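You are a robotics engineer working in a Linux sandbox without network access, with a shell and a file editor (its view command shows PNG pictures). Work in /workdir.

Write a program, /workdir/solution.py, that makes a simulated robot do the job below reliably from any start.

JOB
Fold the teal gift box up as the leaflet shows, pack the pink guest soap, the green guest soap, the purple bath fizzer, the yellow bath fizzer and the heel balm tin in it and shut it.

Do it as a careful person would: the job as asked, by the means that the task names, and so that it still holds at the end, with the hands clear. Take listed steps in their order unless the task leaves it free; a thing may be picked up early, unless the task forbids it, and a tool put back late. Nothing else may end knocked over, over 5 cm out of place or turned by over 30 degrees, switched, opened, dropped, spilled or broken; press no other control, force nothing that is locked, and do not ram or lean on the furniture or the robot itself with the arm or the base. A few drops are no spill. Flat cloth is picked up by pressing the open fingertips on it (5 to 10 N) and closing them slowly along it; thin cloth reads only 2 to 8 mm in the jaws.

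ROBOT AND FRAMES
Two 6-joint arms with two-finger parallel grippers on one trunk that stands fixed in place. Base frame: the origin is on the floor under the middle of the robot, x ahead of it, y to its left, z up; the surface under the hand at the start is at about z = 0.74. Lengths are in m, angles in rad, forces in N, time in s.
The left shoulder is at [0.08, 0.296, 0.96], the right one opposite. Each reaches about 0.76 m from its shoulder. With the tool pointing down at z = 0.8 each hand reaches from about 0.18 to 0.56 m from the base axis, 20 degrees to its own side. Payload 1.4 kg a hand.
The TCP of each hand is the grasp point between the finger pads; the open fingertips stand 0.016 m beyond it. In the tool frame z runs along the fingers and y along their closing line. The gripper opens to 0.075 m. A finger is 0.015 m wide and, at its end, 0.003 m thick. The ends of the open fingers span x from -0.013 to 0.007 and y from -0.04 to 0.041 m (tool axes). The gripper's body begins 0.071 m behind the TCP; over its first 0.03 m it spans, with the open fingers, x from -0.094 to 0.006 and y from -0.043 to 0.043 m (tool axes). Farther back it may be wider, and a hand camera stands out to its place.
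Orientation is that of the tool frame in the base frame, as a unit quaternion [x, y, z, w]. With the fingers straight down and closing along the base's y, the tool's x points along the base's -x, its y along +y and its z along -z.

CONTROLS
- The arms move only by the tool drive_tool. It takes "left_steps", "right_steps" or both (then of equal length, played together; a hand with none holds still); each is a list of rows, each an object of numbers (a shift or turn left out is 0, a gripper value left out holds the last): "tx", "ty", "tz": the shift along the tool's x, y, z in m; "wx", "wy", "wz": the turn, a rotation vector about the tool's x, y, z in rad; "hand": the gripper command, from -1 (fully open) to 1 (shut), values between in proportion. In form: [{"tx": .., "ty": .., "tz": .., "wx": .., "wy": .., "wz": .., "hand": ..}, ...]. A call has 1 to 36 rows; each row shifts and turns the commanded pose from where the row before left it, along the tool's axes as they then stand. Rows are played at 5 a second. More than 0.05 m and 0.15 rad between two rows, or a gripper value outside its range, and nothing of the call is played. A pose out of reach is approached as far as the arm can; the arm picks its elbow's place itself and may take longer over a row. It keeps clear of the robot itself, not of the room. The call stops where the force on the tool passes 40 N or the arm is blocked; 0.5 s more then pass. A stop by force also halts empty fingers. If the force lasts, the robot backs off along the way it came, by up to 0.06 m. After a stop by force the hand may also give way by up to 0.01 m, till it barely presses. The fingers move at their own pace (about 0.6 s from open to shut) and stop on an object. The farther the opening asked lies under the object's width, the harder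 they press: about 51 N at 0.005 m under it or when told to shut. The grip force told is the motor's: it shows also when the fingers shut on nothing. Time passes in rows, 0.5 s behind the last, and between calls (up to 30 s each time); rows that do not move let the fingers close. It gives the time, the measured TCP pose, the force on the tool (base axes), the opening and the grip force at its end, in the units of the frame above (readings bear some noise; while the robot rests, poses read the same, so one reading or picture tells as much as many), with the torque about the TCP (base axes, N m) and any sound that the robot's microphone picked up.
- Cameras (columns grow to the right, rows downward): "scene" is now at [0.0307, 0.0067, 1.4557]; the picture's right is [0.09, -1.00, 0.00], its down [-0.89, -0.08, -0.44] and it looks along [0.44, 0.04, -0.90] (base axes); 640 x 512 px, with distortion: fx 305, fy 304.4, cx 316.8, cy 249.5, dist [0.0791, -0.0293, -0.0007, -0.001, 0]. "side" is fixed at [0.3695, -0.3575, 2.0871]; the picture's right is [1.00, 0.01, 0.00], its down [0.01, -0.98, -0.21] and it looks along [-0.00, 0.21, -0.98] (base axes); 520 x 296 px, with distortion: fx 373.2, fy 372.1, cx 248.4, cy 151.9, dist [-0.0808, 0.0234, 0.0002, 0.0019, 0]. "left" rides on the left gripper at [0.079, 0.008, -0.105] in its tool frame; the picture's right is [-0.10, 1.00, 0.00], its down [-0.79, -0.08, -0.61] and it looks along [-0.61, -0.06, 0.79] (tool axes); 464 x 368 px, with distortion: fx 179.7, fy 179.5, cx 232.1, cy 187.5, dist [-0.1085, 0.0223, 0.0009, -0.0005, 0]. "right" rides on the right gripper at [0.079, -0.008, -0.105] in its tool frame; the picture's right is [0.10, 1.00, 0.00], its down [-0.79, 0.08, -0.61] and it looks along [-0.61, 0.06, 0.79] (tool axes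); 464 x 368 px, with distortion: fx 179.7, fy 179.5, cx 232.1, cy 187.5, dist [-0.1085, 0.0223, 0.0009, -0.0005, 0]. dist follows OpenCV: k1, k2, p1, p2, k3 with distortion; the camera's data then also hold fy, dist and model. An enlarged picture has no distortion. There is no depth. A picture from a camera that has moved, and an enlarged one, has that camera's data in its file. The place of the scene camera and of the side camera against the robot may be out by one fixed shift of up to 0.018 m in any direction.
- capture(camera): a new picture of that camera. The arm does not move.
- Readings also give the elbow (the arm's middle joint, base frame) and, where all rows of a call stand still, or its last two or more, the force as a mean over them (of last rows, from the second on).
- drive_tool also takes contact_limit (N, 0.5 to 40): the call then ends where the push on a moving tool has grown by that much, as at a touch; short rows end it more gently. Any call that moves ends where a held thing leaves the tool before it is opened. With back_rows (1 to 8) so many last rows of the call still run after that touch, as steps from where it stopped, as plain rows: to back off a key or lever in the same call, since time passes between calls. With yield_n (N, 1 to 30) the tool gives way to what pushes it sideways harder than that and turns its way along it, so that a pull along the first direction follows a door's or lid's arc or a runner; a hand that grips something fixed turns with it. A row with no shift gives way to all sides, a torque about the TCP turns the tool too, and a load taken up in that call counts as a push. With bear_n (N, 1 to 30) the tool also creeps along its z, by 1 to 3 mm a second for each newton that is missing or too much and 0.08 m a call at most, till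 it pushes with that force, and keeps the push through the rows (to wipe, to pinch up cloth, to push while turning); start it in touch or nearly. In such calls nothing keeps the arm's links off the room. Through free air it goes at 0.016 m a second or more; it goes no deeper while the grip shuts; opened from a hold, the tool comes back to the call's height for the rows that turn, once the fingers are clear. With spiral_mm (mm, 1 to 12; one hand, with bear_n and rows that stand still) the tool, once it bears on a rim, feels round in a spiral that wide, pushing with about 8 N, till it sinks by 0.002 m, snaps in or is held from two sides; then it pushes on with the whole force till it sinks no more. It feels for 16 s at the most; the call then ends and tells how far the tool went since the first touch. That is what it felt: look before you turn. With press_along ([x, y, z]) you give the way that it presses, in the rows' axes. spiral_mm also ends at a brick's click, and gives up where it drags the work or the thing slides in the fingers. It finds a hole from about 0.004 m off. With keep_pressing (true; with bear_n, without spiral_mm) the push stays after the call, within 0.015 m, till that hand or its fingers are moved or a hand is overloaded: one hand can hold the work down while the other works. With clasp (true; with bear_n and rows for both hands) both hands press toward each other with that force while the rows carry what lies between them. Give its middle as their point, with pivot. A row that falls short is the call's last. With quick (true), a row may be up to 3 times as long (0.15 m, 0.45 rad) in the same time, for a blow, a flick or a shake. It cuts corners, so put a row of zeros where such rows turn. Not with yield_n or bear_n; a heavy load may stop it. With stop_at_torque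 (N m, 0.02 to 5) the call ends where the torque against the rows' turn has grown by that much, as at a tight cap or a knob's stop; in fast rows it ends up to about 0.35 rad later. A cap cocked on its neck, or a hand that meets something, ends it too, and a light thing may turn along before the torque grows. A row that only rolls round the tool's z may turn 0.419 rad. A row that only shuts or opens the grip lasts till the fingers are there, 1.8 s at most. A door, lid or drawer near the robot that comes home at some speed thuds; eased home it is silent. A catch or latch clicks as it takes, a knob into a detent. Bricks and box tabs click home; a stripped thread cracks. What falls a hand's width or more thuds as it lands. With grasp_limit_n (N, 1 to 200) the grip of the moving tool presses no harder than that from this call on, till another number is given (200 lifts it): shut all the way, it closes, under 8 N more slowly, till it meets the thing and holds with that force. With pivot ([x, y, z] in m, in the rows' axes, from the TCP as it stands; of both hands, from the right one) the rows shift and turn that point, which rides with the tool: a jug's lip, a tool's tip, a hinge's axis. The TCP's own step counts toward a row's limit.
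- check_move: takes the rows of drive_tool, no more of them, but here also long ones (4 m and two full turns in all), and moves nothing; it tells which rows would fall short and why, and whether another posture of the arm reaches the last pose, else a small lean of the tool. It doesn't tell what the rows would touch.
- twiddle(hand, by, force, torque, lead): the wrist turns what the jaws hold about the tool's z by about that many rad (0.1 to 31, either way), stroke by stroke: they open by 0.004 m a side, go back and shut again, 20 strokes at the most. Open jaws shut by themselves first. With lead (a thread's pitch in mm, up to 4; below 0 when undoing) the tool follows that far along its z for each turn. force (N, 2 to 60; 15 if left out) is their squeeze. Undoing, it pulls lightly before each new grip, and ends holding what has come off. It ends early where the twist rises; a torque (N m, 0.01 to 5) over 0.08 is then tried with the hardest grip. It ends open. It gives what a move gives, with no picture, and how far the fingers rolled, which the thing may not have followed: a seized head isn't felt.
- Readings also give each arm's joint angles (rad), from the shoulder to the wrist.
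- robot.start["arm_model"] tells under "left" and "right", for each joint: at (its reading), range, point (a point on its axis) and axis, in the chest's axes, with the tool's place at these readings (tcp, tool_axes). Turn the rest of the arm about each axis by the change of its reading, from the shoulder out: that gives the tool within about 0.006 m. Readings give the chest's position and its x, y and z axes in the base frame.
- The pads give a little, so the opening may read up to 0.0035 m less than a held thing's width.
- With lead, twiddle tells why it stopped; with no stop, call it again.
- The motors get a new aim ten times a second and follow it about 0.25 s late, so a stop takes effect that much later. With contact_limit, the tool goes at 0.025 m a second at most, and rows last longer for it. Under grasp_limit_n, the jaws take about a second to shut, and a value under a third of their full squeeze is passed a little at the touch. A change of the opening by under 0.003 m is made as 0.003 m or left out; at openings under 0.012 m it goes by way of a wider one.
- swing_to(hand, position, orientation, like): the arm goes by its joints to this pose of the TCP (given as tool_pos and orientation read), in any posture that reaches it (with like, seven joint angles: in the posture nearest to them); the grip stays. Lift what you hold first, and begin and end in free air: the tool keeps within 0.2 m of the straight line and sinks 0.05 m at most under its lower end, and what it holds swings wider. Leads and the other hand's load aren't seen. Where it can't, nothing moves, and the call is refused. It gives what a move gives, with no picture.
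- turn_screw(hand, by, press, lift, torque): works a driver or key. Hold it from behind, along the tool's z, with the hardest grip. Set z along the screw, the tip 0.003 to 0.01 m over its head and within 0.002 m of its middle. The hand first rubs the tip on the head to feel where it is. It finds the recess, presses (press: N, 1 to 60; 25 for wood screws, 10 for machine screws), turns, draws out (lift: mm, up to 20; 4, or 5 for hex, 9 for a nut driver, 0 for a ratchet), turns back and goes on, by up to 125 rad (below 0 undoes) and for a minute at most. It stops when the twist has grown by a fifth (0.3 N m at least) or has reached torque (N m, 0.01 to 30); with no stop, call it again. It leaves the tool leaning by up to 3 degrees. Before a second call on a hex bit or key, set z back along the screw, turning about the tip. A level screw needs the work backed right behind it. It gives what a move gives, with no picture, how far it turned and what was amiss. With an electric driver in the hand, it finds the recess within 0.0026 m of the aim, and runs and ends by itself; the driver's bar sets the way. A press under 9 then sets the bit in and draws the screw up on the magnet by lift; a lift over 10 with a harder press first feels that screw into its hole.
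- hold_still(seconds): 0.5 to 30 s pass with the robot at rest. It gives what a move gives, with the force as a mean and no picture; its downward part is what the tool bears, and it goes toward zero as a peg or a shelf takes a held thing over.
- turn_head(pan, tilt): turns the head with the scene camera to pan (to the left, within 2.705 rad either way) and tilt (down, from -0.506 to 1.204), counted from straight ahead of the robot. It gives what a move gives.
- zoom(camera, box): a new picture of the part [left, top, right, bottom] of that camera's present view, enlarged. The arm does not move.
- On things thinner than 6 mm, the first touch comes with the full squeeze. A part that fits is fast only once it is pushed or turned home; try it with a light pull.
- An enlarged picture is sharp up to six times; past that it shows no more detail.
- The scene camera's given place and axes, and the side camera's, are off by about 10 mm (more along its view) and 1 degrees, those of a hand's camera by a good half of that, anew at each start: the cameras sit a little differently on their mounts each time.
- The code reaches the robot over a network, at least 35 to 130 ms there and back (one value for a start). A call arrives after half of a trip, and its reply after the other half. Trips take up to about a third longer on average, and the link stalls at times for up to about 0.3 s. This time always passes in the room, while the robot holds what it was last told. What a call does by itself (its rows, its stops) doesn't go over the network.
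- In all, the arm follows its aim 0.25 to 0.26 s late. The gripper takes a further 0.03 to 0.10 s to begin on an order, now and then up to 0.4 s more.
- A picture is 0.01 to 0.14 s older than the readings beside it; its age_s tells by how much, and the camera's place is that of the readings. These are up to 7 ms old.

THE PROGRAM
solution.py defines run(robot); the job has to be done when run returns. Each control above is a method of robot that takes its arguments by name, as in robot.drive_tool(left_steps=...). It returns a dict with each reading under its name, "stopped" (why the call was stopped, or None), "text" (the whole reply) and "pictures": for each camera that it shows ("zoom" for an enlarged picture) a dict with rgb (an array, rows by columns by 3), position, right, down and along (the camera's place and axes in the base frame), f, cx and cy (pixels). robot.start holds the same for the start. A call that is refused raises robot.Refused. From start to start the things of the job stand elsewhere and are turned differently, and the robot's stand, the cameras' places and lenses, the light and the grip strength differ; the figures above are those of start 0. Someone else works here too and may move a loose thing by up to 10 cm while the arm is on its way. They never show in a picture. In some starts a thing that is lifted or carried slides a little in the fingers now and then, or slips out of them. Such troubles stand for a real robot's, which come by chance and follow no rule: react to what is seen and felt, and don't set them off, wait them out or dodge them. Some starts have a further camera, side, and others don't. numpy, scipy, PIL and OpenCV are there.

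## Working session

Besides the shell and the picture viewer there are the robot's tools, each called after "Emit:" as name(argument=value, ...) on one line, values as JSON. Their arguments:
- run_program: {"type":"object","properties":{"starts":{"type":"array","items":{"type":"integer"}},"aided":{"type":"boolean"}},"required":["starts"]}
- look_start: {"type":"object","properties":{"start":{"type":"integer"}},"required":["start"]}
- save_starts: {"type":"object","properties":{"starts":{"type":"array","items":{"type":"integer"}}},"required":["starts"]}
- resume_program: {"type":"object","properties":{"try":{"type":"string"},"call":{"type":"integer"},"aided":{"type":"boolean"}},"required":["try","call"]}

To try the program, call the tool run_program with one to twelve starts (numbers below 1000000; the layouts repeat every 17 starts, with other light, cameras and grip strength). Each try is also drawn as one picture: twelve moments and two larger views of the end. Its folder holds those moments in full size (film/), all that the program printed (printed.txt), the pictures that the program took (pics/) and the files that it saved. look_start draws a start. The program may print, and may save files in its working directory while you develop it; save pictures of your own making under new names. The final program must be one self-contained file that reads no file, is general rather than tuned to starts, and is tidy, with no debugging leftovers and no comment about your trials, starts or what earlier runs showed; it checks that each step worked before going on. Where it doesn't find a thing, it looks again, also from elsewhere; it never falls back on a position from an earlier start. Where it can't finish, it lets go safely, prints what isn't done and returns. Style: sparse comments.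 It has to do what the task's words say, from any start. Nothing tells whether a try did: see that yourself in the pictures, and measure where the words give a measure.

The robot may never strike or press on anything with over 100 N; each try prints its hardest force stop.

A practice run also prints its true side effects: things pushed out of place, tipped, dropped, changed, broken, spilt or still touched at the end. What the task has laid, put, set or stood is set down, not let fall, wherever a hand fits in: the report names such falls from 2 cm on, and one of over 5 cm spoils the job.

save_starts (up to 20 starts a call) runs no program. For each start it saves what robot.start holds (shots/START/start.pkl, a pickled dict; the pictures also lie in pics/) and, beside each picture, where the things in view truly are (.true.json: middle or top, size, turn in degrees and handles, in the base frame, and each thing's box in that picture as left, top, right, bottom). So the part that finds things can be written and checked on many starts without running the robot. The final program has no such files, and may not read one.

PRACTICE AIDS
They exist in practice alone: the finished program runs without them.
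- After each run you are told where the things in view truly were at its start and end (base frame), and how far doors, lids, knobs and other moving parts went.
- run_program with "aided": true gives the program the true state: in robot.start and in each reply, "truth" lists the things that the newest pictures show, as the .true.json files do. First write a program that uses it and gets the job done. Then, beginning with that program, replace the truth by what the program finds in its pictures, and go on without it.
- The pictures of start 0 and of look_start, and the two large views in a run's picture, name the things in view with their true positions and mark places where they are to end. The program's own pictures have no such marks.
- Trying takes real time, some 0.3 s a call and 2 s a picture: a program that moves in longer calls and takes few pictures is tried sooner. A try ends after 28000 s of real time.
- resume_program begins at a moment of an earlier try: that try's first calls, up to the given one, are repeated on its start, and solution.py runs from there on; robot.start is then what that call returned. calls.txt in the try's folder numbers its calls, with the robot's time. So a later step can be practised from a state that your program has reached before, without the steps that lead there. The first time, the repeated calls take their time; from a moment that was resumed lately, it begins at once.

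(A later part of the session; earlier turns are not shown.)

```bash
cd /workdir; ls; ls dev; ls runs | tail -5
```

```text
dev
dry.py
ex.sh
lg.py
mk.sh
mont.py
pics
runs
shots
solution.py
start0
arm.py
base.py
e.py
e1.py
e2.py
errfit.py
errfit2.py
exp_lib.py
flatfit.py
guardfit.py
kp.py
ops.py
reach.py
rect0.py
tmpfit.py
view.py
035_start0
036_start0
037_start0
038_start0
039_start0
```

```bash
cd /workdir; cat dev/base.py dev/arm.py
```

```text
import numpy as np
import cv2
from scipy.ndimage import map_coordinates
from scipy.spatial.transform import Rotation as Rot

HANDS = ('left', 'right')
TABLE = 0.74
TIP = np.array([0.001, 0.0, 0.016])
DOWN = np.diag([-1.0, 1.0, -1.0])


def unit(v):
    v = np.asarray(v, float)
    return v / np.linalg.norm(v)


def rot(axis, angle):
    return cv2.Rodrigues(unit(axis) * float(angle))[0]


def turn(vector):
    return cv2.Rodrigues(np.array(vector, float))[0]


def rotvec(R):
    return Rot.from_matrix(R).as_rotvec()


class Chain:
    """Kinematics of one arm."""

    def __init__(self, model, chest):
        keep = [i for i, a in enumerate(model['axis']) if np.linalg.norm(a) > 0.5]
        self.keep = keep
        self.at = np.array(model['at'])[keep]
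        self.lo, self.hi = np.array(model['range'])[keep].T
        self.points = np.array(model['point'])[keep] + chest
        self.axes = np.array([unit(model['axis'][i]) for i in keep])
        self.tcp = np.array(model['tcp']) + chest
        u, _, vt = np.linalg.svd(np.array(model['tool_axes']).T)
        self.R = u @ vt

    def forward(self, q):
        R, t = np.eye(3), np.zeros(3)
        points, axes = np.empty((6, 3)), np.empty((6, 3))
        for i in range(6):
            points[i], axes[i] = R @ self.points[i] + t, R @ self.axes[i]
            Q = cv2.Rodrigues(axes[i] * (q[i] - self.at[i]))[0]
            R, t = Q @ R, Q @ (t - points[i]) + points[i]
        return R @ self.tcp + t, R @ self.R, points, axes

    def inverse(self, p, R, q):
        q = np.array(q, float)
        for _ in range(40):
            pq, Rq, points, axes = self.forward(q)
            e = np.r_[p - pq, 0.2 * cv2.Rodrigues(R @ Rq.T)[0].ravel()]
            miss = np.linalg.norm(e)
            if miss < 1e-4:
                break
            J = np.vstack([np.cross(axes, pq - points).T, 0.2 * axes.T])
            dq = np.linalg.solve(J.T @ J + 1e-4 * np.eye(6), J.T @ e)
            q = np.clip(q + dq * min(1, 0.4 / np.abs(dq).max()), self.lo, self.hi)
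        return q, miss


HULL = np.array([[2, -1, 11, 6], [19, -1, -11, 18], [-14, 0, -36, 15], [-23, 0, -56, 17], [-90, -5, -45, 16],
                 [-15, 40, -74, 18], [-8, -36, -72, 15], [-60, 33, -83, 19], [-83, -30, -80, 22],
                 [-43, -10, -130, 31], [-46, -2, -169, 42], [87, 7, -117, 23], [40, 1, -103, 10],
                 [69, 1, 77, 43], [51, 1, 36, 37], [2, 2, 5, 58], [59, 0, -1, 36], [118, -1, -3, 35]]) / 1000
HULL_LINK = np.array([0] * 13 + [1] * 3 + [2] * 2)


def gap_to_trunk(balls):
    reach = np.hypot(np.maximum(balls[:, 0] - 0.1475, 0), np.maximum(balls[:, 2] - 0.848, 0))
    return (reach - HULL[:, 3]).min() - 0.014


def gap_between(a, b):
    return (np.linalg.norm(a[:, None] - b, axis=2) - HULL[:, 3:] - HULL[:, 3]).min() + 0.019


class Arm(Chain):
    """One arm, with a model of how far its hand truly is from where it is read.

    The error is linear in joint offsets, a shift and lean of the arm's foot, sag under its own
    weight, link lengths, and the seat of the hand camera."""

    MASSES = np.array([1.47, 0.98, 0.47, 0.40, 0.65])
    STIFFNESS = np.array([80.0, 80.0, 80.0, 20.0, 12.0, 12.0])
    OWN = 17

    def __init__(self, name, start):
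        super().__init__(start['arm_model'][name], np.array(start['chest position']))
        self.name = name
        self.shoulder = self.points[0].copy()
        self.info = np.eye(self.OWN + 6)
        self.sum = np.zeros(self.OWN + 6)
        self.sum[11:15] = 1.0
        self.error = self.sum.copy()
        self.update(start)
        self.aim = self.read

    def update(self, reply):
        h = self.name
        self.read = (np.array(reply[h + '_tool_pos']), Rot.from_quat(reply[h + '_orientation']).as_matrix())
        self.q = np.array(reply[h + '_joint angles'])[self.keep]
        self.force = np.array(reply.get(h + '_mean force', reply[h + '_contact_force']))
        self.width = reply[h + '_grip_width']

    def basis(self, q):
        p, R, P, A = self.forward(q)
        centres = np.array([(P[1] + P[2]) / 2, (P[2] + P[3]) / 2, P[4], P[5], p + R @ [-0.04, 0, -0.08]])
        weights = np.outer(self.MASSES, [0, 0, -9.81])
        load = [np.cross(centres[j - 1:] - P[j], weights[j - 1:]).sum(0) @ A[j] for j in range(1, 5)]
        J = np.vstack([np.cross(A, p - P).T, A.T])
        E = np.eye(3)
        return np.c_[0.03 * J,
                     0.015 * np.vstack([E, 0 * E]),
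                     0.02 * np.vstack([np.cross(E, p - P[0]).T, E])[:, :2],
                     J[:, 1:5] * load * [0.0008, 0.001, 0.003, 0.003],
                     0.004 * np.vstack([np.c_[P[2] - P[1], P[3] - P[2]], np.zeros((3, 2))])]

    def offset(self, q):
        d = self.basis(q) @ self.error[:self.OWN]
        return d[:3], turn(d[3:])

    @property
    def pose(self):
        """Where the TCP truly is."""
        d, D = self.offset(self.q)
        return self.read[0] + d, D @ self.read[1]

    @property
    def tip(self):
        p, R = self.pose
        return p + R @ TIP

    def aim_for(self, p, R, q, push=None, point=TIP):
        """The command that truly brings the TCP to this pose and makes the tip push with this force,
        the joint angles there and the shortfall."""
        for _ in range(2):
            d, D = self.offset(q)
            aim = p - d, D.T @ R
            q, miss = self.inverse(*aim, q)
        if push is not None and np.any(push):
            at, Q, P, A = self.forward(q)
            to, S = self.forward(q + np.cross(A, at + Q @ point - P) @ push / self.STIFFNESS)[:2]
            aim = aim[0] + to - at, S @ Q.T @ aim[1]
        return aim, q, miss

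    def hull(self, q):
        """Centres of the balls (HULL) that stand for the hand, the wrist and the forearm."""
        p, R, P, A = self.forward(q)
        out = np.sign(A[4] @ (P[4] - P[3])) * A[4]
        down = np.cross(out, A[3])
        back = unit(P[2] - P[3])
        origins = np.array([p, P[3], P[3]])
        frames = np.array([R * [1, 1 if self.name == 'left' else -1, 1],
                           np.c_[out, A[3], down * np.sign(down @ (P[4] - P[3]))],
                           np.c_[back, A[3], np.cross(back, A[3])]])
        return origins[HULL_LINK] + np.einsum('kij,kj->ki', frames[HULL_LINK], HULL[:, :3])

    def camera_basis(self, view):
        p, R = self.read
        B = self.basis(self.q)
        B[:3] += np.cross(B[3:].T, view.given[0] - p).T
        return np.c_[B, np.block([[0.005 * R, 0 * R], [0 * R, 0.011 * R]])]

    def place_camera(self, view):
        view.shift(self.camera_basis(view) @ self.error)

    def learn(self, A, y, cov):
        W = np.linalg.inv(cov)
        self.info += A.T @ W @ A
        self.sum += A.T @ W @ y
        self.error = np.linalg.solve(self.info, self.sum)

    def learn_seat(self, view, pixels):
        """Takes in where the hand camera sees the tips of its own open fingers."""
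        p, R = self.read
        corners = p + np.array([[0.0062, s * (self.width / 2 + 0.0013), 0.0157] for s in (-1, 1)]) @ R.T
        seat = self.camera_basis(view)
        seat[:, :self.OWN] = 0

        def seen(e):
            view.shift(seat @ e)
            return view.project(corners)[0].ravel()

        e = np.zeros(len(self.error))
        for _ in range(3):
            A = np.array([(seen(e + 0.01 * d) - seen(e)) / 0.01 for d in np.eye(len(e))]).T
            y = pixels.ravel() - seen(e) + A @ e
            e = np.linalg.solve(A.T @ A + 0.2 * np.eye(len(e)), A.T @ y)
        self.learn(A, y, np.eye(4) * (view.f / 900) ** 2)
```

```bash
cd /workdir; cat dev/exp_lib.py dev/ops.py dev/e.py
```

```text
import re, json, pickle, os, glob, time
np.set_printoptions(suppress=True,linewidth=200,precision=2)
D2=np.radians
SH={'front wall':'front','right side':'sideN','left side':'sideF','right front ear':'earFN','left front ear':'earFF','right back ear':'earBN','left back ear':'earBF','wall top':'top','inner wall':'inner','back wall':'back','lid':'lid','lid flap':'flap','right lid wing':'wingN','left lid wing':'wingF'}
def tool(lean_az,tilt,x_az):
    """deg; fingers lean by tilt toward azimuth lean_az; tool x (camera side) toward x_az before leaning"""
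    a=D2(lean_az)
    return rot([-np.sin(a),np.cos(a),0],-D2(tilt))@rot([0,0,1],D2(x_az-180))@DOWN
class X:
    def __init__(s, robot):
        s.robot=robot; s.r=robot.start; s.log=[]; s.n=0; s.truth={}
        s.arm={h:Arm(h,robot.start) for h in HANDS}
        s.goal={h:(a.tip,a.pose[1]) for h,a in s.arm.items()}
        s.scene_fix=np.zeros(6); s.side=robot.start['pictures'].get('side')
        s.note(s.r,'start',{}); s.sync()
    def note(s,r,name,kw):
        for t in r.get('truth') or []: s.truth[t['name'].replace('teal gift box','').strip()]=t
        s.log.append(dict(name=name,kw=kw,r=r,n=s.n,pose={h:a.pose for h,a in s.arm.items()},aim={h:a.aim for h,a in s.arm.items()}))
    def call(s,name,**kw):
        r=getattr(s.robot,name)(**kw); s.n+=1
        if 'left_tool_pos' in r:
            s.r=r
            for a in s.arm.values(): a.update(r)
        s.note(r,name,kw)
        return r
    def mark(s,name):
        r=s.call('hold_still',seconds=0.5)
        pickle.dump({k:(v if k!='arm' else {h:a.__dict__ for h,a in v.items()}) for k,v in s.__dict__.items() if k not in('robot','log')},open(f'mark_{name}.pkl','wb'))
        print('MARK',name,'call',s.n,'t',r['t'])
    def extra(s,r):
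        skip=('t:','left_','right_','chest','head pan','left joints allow','right joints allow')
        return ' | '.join(l for l in r['text'].split('\n') if not l.startswith(skip))
    def W(s,P): return s.bp+s.bR@np.array(P)/1000
    def B(s,p): return s.bR.T@(p-s.bp)*1000
    def show(s,h,tag=''):
        a=s.arm[h]
        I=lambda v:','.join(f'{e:.0f}' for e in v+0.0)
        print(f"#{s.n} {tag} {h[0]} {I(s.B(a.tip))} e={I(s.bR.T@(a.tip-s.goal[h][0])*1000)} F={I(s.bR.T@a.force)} w={a.width*1000:.1f}/{s.r[h+"_grasp_force"]:.0f}",s.ang(),s.extra(s.r)[:170])
    def rows(s,h,way,v,w):
        a=s.arm[h]; p,R=s.goal[h]; out=[]; q=a.q; bad={}
        f=a.__dict__.get('push',np.zeros(3)); off=a.__dict__.get('off',0)
        for P,Q,*g in way:
            G=a.__dict__.get('grip',75); a.grip=g[0] if g and g[0] is not None else G
            rv=rotvec(R.T@Q); F=s.bR@g[1] if len(g)>1 else np.zeros(3); O=g[2]/1000 if len(g)>2 else 0
            n=max(1,int(np.ceil(max(np.linalg.norm(P-p)/v,np.linalg.norm(rv)/w,np.linalg.norm(F-f)/3)-1e-6)))
            for k in range(1,n+1):
                Rk=R@turn(rv*k/n); pk=p+(P-p)*k/n
                aim,q,miss=a.aim_for(pk-Rk@TIP,Rk,q,f+(F-f)*k/n,TIP+[0,off+(O-off)*k/n,0])
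                if miss>bad.get('miss',(1e-3,))[0]: bad['miss']=(round(float(miss),4),np.round(s.B(pk)),q)
                hl=a.hull(a.inverse(*aim,q)[0]); o=s.arm['left' if h=='right' else 'right']
                gp=gap_to_trunk(hl),gap_between(hl,o.hull(o.inverse(*o.aim,o.q)[0]))
                if min(gp)<bad.get('gap',(0.002,))[0]: bad['gap']=(round(float(min(gp)),3),'trunk' if gp[0]<gp[1] else 'arm',np.round(s.B(pk)))
                out.append((aim,g[0] if g and (not s.smooth or g[0] is None) else G+(g[0]-G)*k/n if g else None))
            p,R,f,off=P,Q,F,O; a.push=F; a.off=O
        s.goal[h]=(p,R)
        for k,b in bad.items(): print('  !!',s.n,k,h,*b)
        return out
    def go(s,v=30,w=0.12,tag=None,opts={},world=False,**ways):
        if not world: ways={h:[(s.W(P),s.bR@Q,*g) for P,Q,*g in way] for h,way in ways.items()}
        else: ways={h:[(np.array(P,float),Q,*g) for P,Q,*g in way] for h,way in ways.items()}
        aims={h:s.rows(h,way,v/1000,w) for h,way in ways.items()}
        n=max(map(len,aims.values())); k=0
        for h in aims: aims[h]+=aims[h][-1:]*(n-len(aims[h]))
        while k<n:
            rows={h:[] for h in aims}; idx=[]
            while k<n and len(idx)<36:
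                d={h:np.r_[s.arm[h].aim[1].T@(aims[h][k][0][0]-s.arm[h].aim[0]),rotvec(s.arm[h].aim[1].T@aims[h][k][0][1])] for h in aims}
                part=min(1,1/max(1e-9,*(max(np.linalg.norm(e[:3])/0.048,np.linalg.norm(e[3:])/0.148) for e in d.values())))
                for h,e in d.items():
                    a=s.arm[h]; e=e*part; row=dict(zip(('tx','ty','tz','wx','wy','wz'),map(float,e)))
                    if aims[h][k][1] is not None: row['hand']=float(np.clip(1-2*aims[h][k][1]/75,-1,1))
                    rows[h].append(row); a.aim=a.aim[0]+a.aim[1]@e[:3],a.aim[1]@turn(e[3:])
                k+=part==1; idx.append(k)
            r=s.call('drive_tool',**{h+'_steps':rows[h] for h in rows},**opts)
            if r['stopped']:
                for h in rows: s.arm[h].aim=s.arm[h].read
                if 'left the tool' in r['stopped']:
                    k=idx[int(re.search(r'in row (\d+)',r['text'])[1])-1]; print('  (left tool)',k,n); continue
            if r['stopped'] or 'hand out of reach' in r['text']:
                for h in rows:
                    s.show(h,tag); a=s.arm[h]; a.aim=a.read; a.push=np.zeros(3); s.goal[h]=(a.tip,a.pose[1])
                if s.strict: raise SystemExit
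                return r
        for h in aims:
            if tag is not None or s.extra(r): s.show(h,tag)
        return r
    strict=True; smooth=False
    def sync(s):
        b=s.truth['']; s.bp=np.array([*b['centre'][:2],TABLE]); s.bR=rot([0,0,1],D2(b['yaw']-180))
    def th(s,n): return s.truth[{v:k for k,v in SH.items()}[n]]['now']
    def zoom(s,P,size=0.3,cam='scene'):
        v=View(s.cam if cam=='scene' else s.side)
        if cam=='scene': v.shift(s.scene_fix)
        u,w=v.project(P)[0][0]; half=size/2*v.f/((P-v.p)@v.R[:,2])
        H,W=v.rgb.shape[:2]; hv=half*H/W
        u=np.clip(u,half,W-half); w=np.clip(w,hv,H-hv)
        r=s.call('zoom',camera=cam,box=[int(u-half),int(w-hv),int(u+half),int(w+hv)])
        v=View(r['pictures']['zoom'])
        if cam=='scene': v.shift(s.scene_fix)
        s.log[-1]['fix']=v.moved
        return v
    def hand(s,h):
        v=View(s.call('capture',camera=h)['pictures'][h]); s.arm[h].place_camera(v); s.log[-1]['fix']=v.moved; return v
    def head(s,pan,tilt):
        s.call('turn_head',pan=pan,tilt=tilt)
        s.cam=s.call('capture',camera='scene')['pictures']['scene']
    def angles(s): print('      ',s.ang())
    def ang(s):
        r=s.log[-1]['r']
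        T={t['name'].replace('teal gift box','').strip():t for t in r.get('truth') or []}
        b=T.get('')
        return (f"[{b['centre'][0]*1000:.0f} {b['centre'][1]*1000:.0f} {b['yaw']%360-180:.0f} t{b['tilt']}] " if b else '')+s.changed(T)
    def changed(s,T):
        old=s.__dict__.setdefault('told',{}); new={SH[k]:t['now'] for k,t in sorted(T.items()) if 'now' in t and abs(t['now']-old.get(SH[k],0))>1.5}
        old.update(new); return ' '.join(f'{k}={v:.0f}' for k,v in new.items())
    def look(s,P=(0,0,20),size=0.4):
        s.sync(); v=s.zoom(s.W(P),size); s.sync(); s.angles(); return v
    def calibrate(x):
        x.go(world=True,left=[([0.3,0.35,0.95],DOWN)],right=[([0.3,-0.58,0.93],tool(0,0,135))],tag=None)
        x.head(-0.3,1.05)
        P,N=outline(); P=P@x.bR.T+x.bp+[0,0,0.003]; N=N@x.bR.T
        x.scene_fix=flatfit(x.zoom(x.W([0,-60,0]),0.7),P,N,(40,25,12,6,3,3))[0]
        poses=dict(right=[([0,-100,120],tool(0,0,200),75),([-60,-200,70],tool(0,25,250),0),([80,-200,70],tool(0,0,110),0),([90,-20,70],tool(90,20,200),0),([-80,0,60],tool(0,30,270),0),([0,90,70],tool(90,30,270),0),([40,0,70],tool(180,10,150),0)],
                   left=[([0,100,100],tool(-45,10,135),75),([-80,90,70],tool(0,25,90),0),([60,90,70],tool(-90,30,180),0),([0,0,70],tool(-60,35,200),0),([-30,20,70],tool(-50,30,60),0),([0,170,70],tool(0,0,200),0)])
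        for h in ('right','left'):
            a=x.arm[h]
            for k,ps in enumerate(poses[h]):
                x.go(**{h:[ps,ps]},tag=None)
                if k==0:
                    v=View(x.call('zoom',camera=h,box=[140,115,324,235])['pictures']['zoom'])
                    t=fingertips(v); a.learn_seat(v,t); print(t.ravel(),a.error[-6:])
                v=x.hand(h); pre=v.moved.copy()
                y,cov,n,res=flatfit(v,P,N)
                a.learn(a.camera_basis(v),y,cov+np.diag([0.0007**2]*3+[0.003**2]*3))
                print(h,n,round(res,2),(y-pre)[:3]*1000,np.degrees(y-pre)[3:])
            if h=='right': x.go(right=[([-30,-250,150],tool(0,0,180))],tag=None)
        x.mark('cal')
def run(robot):
    if RESUME:
        x=X.__new__(X); x.__dict__.update(pickle.load(open('/workdir/runs/'+RESUME,'rb'))); x.robot=robot; x.log=[]
        for h in HANDS:
            a=Arm.__new__(Arm); a.__dict__.update(x.arm[h]); x.arm[h]=a
    else: x=X(robot)
    try: main(x)
    except SystemExit: print('ABORT')
    finally: pickle.dump(x.log,open('log.pkl','wb'))
class Crease:
    def __init__(s,x,nm,org,az,L,xaz,h='right',most=52,back=-10):
        s.x,s.nm,s.az,s.L,s.xaz,s.h,s.most,s.back=x,nm,az,L,xaz,h,most,back
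        s.o=np.array([*org,1.5]); s.e=np.array([np.cos(D2(az)),np.sin(D2(az)),0]); s.out=[]
    def dir(s,t): return s.e*np.cos(D2(t))+np.array([0,0,np.sin(D2(t))])
    def at(s,phi,w,grip,N,a,up=0,mid=0,F=0):
        R=tool(s.az,phi,s.xaz); d=w*s.dir(phi)
        return (s.o-a*s.e+[0,0,2.5+2.5*np.sin(D2(max(phi,0)))]+d/2-up*R[:,2],R,grip,[0,0,-N]-F*s.e,-np.sign(R[:,1]@d)*w/2*(1-mid))
    def face(s,t,r,grip,N=0):
        return (s.o+r*s.dir(t),tool(s.az,t-90,s.xaz),grip,[0,0,-N])
    def go(s,way,note=None,**k):
        s.x.go(**{s.h:way},**k)
        if note: s.out.append(f"{note}{s.x.th(s.nm):.0f}/{s.x.arm[s.h].width*1000:.1f}/{s.x.r[s.h+'_grasp_force']:.0f}")
    def lift(s,N=20,a=1,lim=18,extra=0):
        x=s.x; x.sync(); w=s.L+a+5; W=w+extra; at=s.at; top=s.most
        s.go([at(-4,W,W,0,a-extra/2,80),at(-4,W,W,0,a-extra/2,30),at(-4,w,w,0,a,12)],w=0.145,opts=dict(grasp_limit_n=200))
        s.go([at(-4,w,w,0,a)]+[at(-4,w,w,N,a,mid=0.7)]*2,v=5)
        s.go([at(-4,w-7,0,N,a-2,mid=0.7)]*4+[at(-3,w-8,0,N,a-3,mid=0.3,F=4)]*1,opts=dict(grasp_limit_n=lim),note='|')
        s.go([at(p,w-9,0,N,-3,F=4) for p in [*np.linspace(0,18,7),*np.linspace(23,top,6)]+[top]*6],note='>')
        s.go([at(top-22,w-9,None,N,-3),at(top-27,w-9,w,N/2,-3),at(top-30,w-9,w,0,-3,5),at(0,w,w,0,0,15)],w=0.145,note='=')
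    def wedge(s,N=18,a=6,lim=10):
        x=s.x; x.sync(); t0=x.th(s.nm); w=s.L*np.cos(D2(t0))+a+8; at=s.at
        if s.nm=='front': s.most=min(55,88-t0)
        s.go([at(-3,w,w,0,a,12),at(-3,w,w,0,a,4),at(-3,w,w,3,a),at(-3,w,w,4,a)],v=10)
        s.go([at(-3,w-14,0,4,-1)]*8,opts=dict(grasp_limit_n=lim),note='|')
        u=min(x.arm[s.h].width*1000,w); u=u if u>10 else w-16
        s.go([at(-3,u,0,N*0.6,-2)]+[at(p,u,0,N,0) for p in [*np.linspace(5,s.most,9)]+[s.most]*8],note='>')
        s.go([at(s.most-20,u,None,N,0),at(s.most-25,u,w,N/2,0),at(s.most-30,u,w,0,0,5),at(0,u,w,0,0,15)],w=0.145)
    def over(s,top=137,lim=15,hold=0):
        x=s.x; x.sync(); t0=x.th(s.nm); R=tool(s.az,s.back,s.xaz); r=s.L-30
        d=D2(t0-s.back); w=30*np.cos(d)+3
        P=s.o+r*s.dir(t0)+(w/2-1.5)*s.dir(s.back)
        s.go([(P-R[:,2]*10,R,w+16),(P,R,w+16),(P,R,w+16)],v=10)
        s.go([(P,R,0)]+[s.face(90+s.back,r,0)]*7,v=6,opts=dict(grasp_limit_n=lim),note='|f')
        s.go([s.face(t,r,0,2) for t in np.linspace(90,top,7)]+[s.face(top,r,0,3)],w=0.145,note='>')
        if hold: x.call('hold_still',seconds=hold)
        s.go([s.face(t,r,0,1) for t in np.linspace(top,82,8)]+[s.face(82,r,30)]*3+[s.face(82,r+50,30)],w=0.145,note='=')
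    def fold(s,hold=5,**k):
        s.x.look(s.o,0.3)
        for _ in range(3):
            s.lift(**k)
            if s.x.th(s.nm)>8: break
        for _ in range(3):
            s.wedge()
            if s.x.th(s.nm)-s.back>47: break
        s.over(hold=hold)
        print(s.x.n,s.nm,*s.out)
def ear(x,sx,sy,top=140,hold=5):
    x.look([sx*90,sy*80,20],0.3)
    side=x.th('sideF' if sx>0 else 'sideN'); spin=sx*sy; r=40 if sx>0 else 30
    def at(e,grip,z=36,N=0,t=side,te=None):
        c,s=np.cos(D2(e)),np.sin(D2(e))
        return ([sx*(91.5+42*np.cos(D2(t))-r*s),sy*(78.4+r*c),z],tool(0,0,180-spin*90+spin*(e if te is None else te)),grip,[0,0,-N])
    x.go(right=[(x.B(x.goal['right'][0])*[1,1,0]+[0,0,85],tool(0,0,180),30),at(0,30,85,te=12)],w=0.145)
    x.go(right=[at(0,30,te=12)]+[at(6,0,te=12,t=85)]*4+[at(14,0,38,t=90)]*2,opts=dict(grasp_limit_n=15))
    x.go(right=[at(e,0,36,np.interp(e,[15,45],[2,8]),90) for e in np.linspace(18,top,17)],w=0.145)
    if hold: x.call('hold_still',seconds=hold)
    x.go(right=[at(e,0,36,np.interp(e,[85,130],[0,8]),90) for e in np.linspace(top,85,8)]+[at(85,30,t=85)]*3+[at(85,30,85,t=85)],w=0.145)
def shift(x,P,R,to,yaw,N=8):
    x.go(right=[(np.add(P,[0,0,75]),R,60),(np.add(P,[0,0,8]),R,60)])
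    x.go(right=[(P,R,60),(P,R,60,[0,0,-N])],v=5)
    x.bp=np.array([*to,TABLE]); x.bR=rot([0,0,1],D2(yaw))
    x.go(right=[(P,R,60,[0,0,-N])]*2+[(P,R,60,[0,0,-N*k]) for k in(0.75,0.5,0.25,0)],v=8,w=0.04)
    x.go(right=[(np.add(P,[0,0,75]),R,60)],tag='shifted'); x.sync()

def press(x,h,P,R,N=12,w=60):
    P=np.array([*P,4.0])
    x.go(**{h:[(P+[0,0,80],R,w),(P+[0,0,10],R,w)]},w=0.145)
    x.go(**{h:[(P,R,w),(P,R,w,[0,0,-N])]},v=5)
    x.held=(h,x.W(P),x.bR@R,w)
def unpress(x):
    h,P,R,w=x.held
    x.go(world=True,**{h:[(P,R,w,[0,0,0]),(P+[0,0,0.01],R),(P+[0,0,0.09],R)]})
def yz(t): return np.array([0,np.cos(D2(t)),np.sin(D2(t))])
def front_over(x):
    c=Crease(x,'inner',(-10,137),90,50.7,180,back=-3); c.o[2]=4; x.look(c.o,0.3); r=28
    t0=x.th('inner')+x.th('top'); R=tool(90,-3,180); w=24*np.cos(D2(t0))+3
    P=c.o+[0,2,-2]+(r-6)*c.dir(t0)+(w/2+1)*c.dir(0)
    c.go([(P+[0,0,70],R,w+20),(P+[0,0,12],R,w+20),(P,R,w+20),(P,R,w+20)],v=20,w=0.145)
    c.go([(P,R,0)]+[c.face(87,r-6,0,2)]*7,v=6,opts=dict(grasp_limit_n=20),tag='pinch')
    c.go([c.face(t,r-4,0,6) for t in [*np.linspace(90,138,8)]+[138]*18],w=0.145,tag='over')
    o=c.o.copy()
    def up(f,t,g,N,rr=r-4):
        c.o=o+54*(yz(f)-yz(0)); return c.face(t,rr,g,N)
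    c.go([up(f,138,0,2) for f in [*np.linspace(0,32,6)]+[32]*15],tag='up')
    c.go([up(f,t,0,1) for f,t in np.linspace([32,138],[16,95],7)]+[up(16,95,30,0)]*3+[up(16,95,30,0,80)],tag='rel')
def roll_over(x,X0=-15,pitch=25):
    T=lambda lean:rot([1,0,0],-D2(lean))@tool(0,pitch,180)
    def Bf(Y,z,lean,w,Fy=0,N=0,g=None): return (np.array([X0,Y,z])-w/2*yz(-lean),T(lean),w if g is None else g,[0,-Fy,-N],0)
    x.look([0,100,20],0.35); f=x.th('front')
    press(x,'right',(-20,-35),tool(90,17,180),22,0); x.sync()
    at=lambda f,r,n:np.array([81.6,1.5])+(r*yz(f)+n*yz(f-90))[1:]
    x.go(left=[Bf(*at(f,90,15)+[0,50],45,75),Bf(*at(f,80,15),45,75)],w=0.145)
    x.go(left=[Bf(*at(f,44,14),45,75)],v=8,tag='under')
    x.go(left=[Bf(*at(g,44,2),45,75,(g-f)/8*np.sin(D2(g)),-(g-f)/8*np.cos(D2(g))) for g in np.linspace(f,82,10)],tag='raise')
    x.go(left=[Bf(91,40,43,56,3),Bf(92,37,35,49,2,1)],v=4,w=0.06,tag='set')
    for Y,z,lean,w,Fy,N in((92,36,17,44,1.5,4),(92,35,0,41,1.5,7),(91,24,0,38,1.5,9),(90,20,0,30,2,7),(88,20,0,22,2,4),(86,20,0,14,2,3)):
        x.go(left=[Bf(Y,z,lean,w,Fy,N)],v=3,w=0.06,tag='roll')
    x.go(left=[Bf(85,18,0,10,2,2,g=0)]*6,opts=dict(grasp_limit_n=30),tag='squeeze')
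    x.look([0,80,20],0.3)
    x.go(left=[Bf(95,16,0,32)]*3,tag='open')
def carry(x,to,yaw,sx=1,h='right',Y=-30):
    x.look([sx*90,0,20],0.3); c=Crease(x,'sideF',(sx*91.5,Y),90-90*sx,51.4,270)
    c.go([c.face(85,90,30),c.face(85,25,30)]+[c.face(85,25,0)]*6,w=0.145,opts=dict(grasp_limit_n=20))
    x.bp=np.array([*to,TABLE]); x.bR=rot([0,0,1],D2(yaw))
    c.go([c.face(85,25,0)]*2+[c.face(85,25,30)]*3+[c.face(85,90,30)],v=12,w=0.06,tag='carried')
RESUME='035_start0/mark_front.pkl'
DRY=dict(front=44)
def main(x):
    x.smooth=True; roll_over(x); x.smooth=False; x.mark('roll')
```

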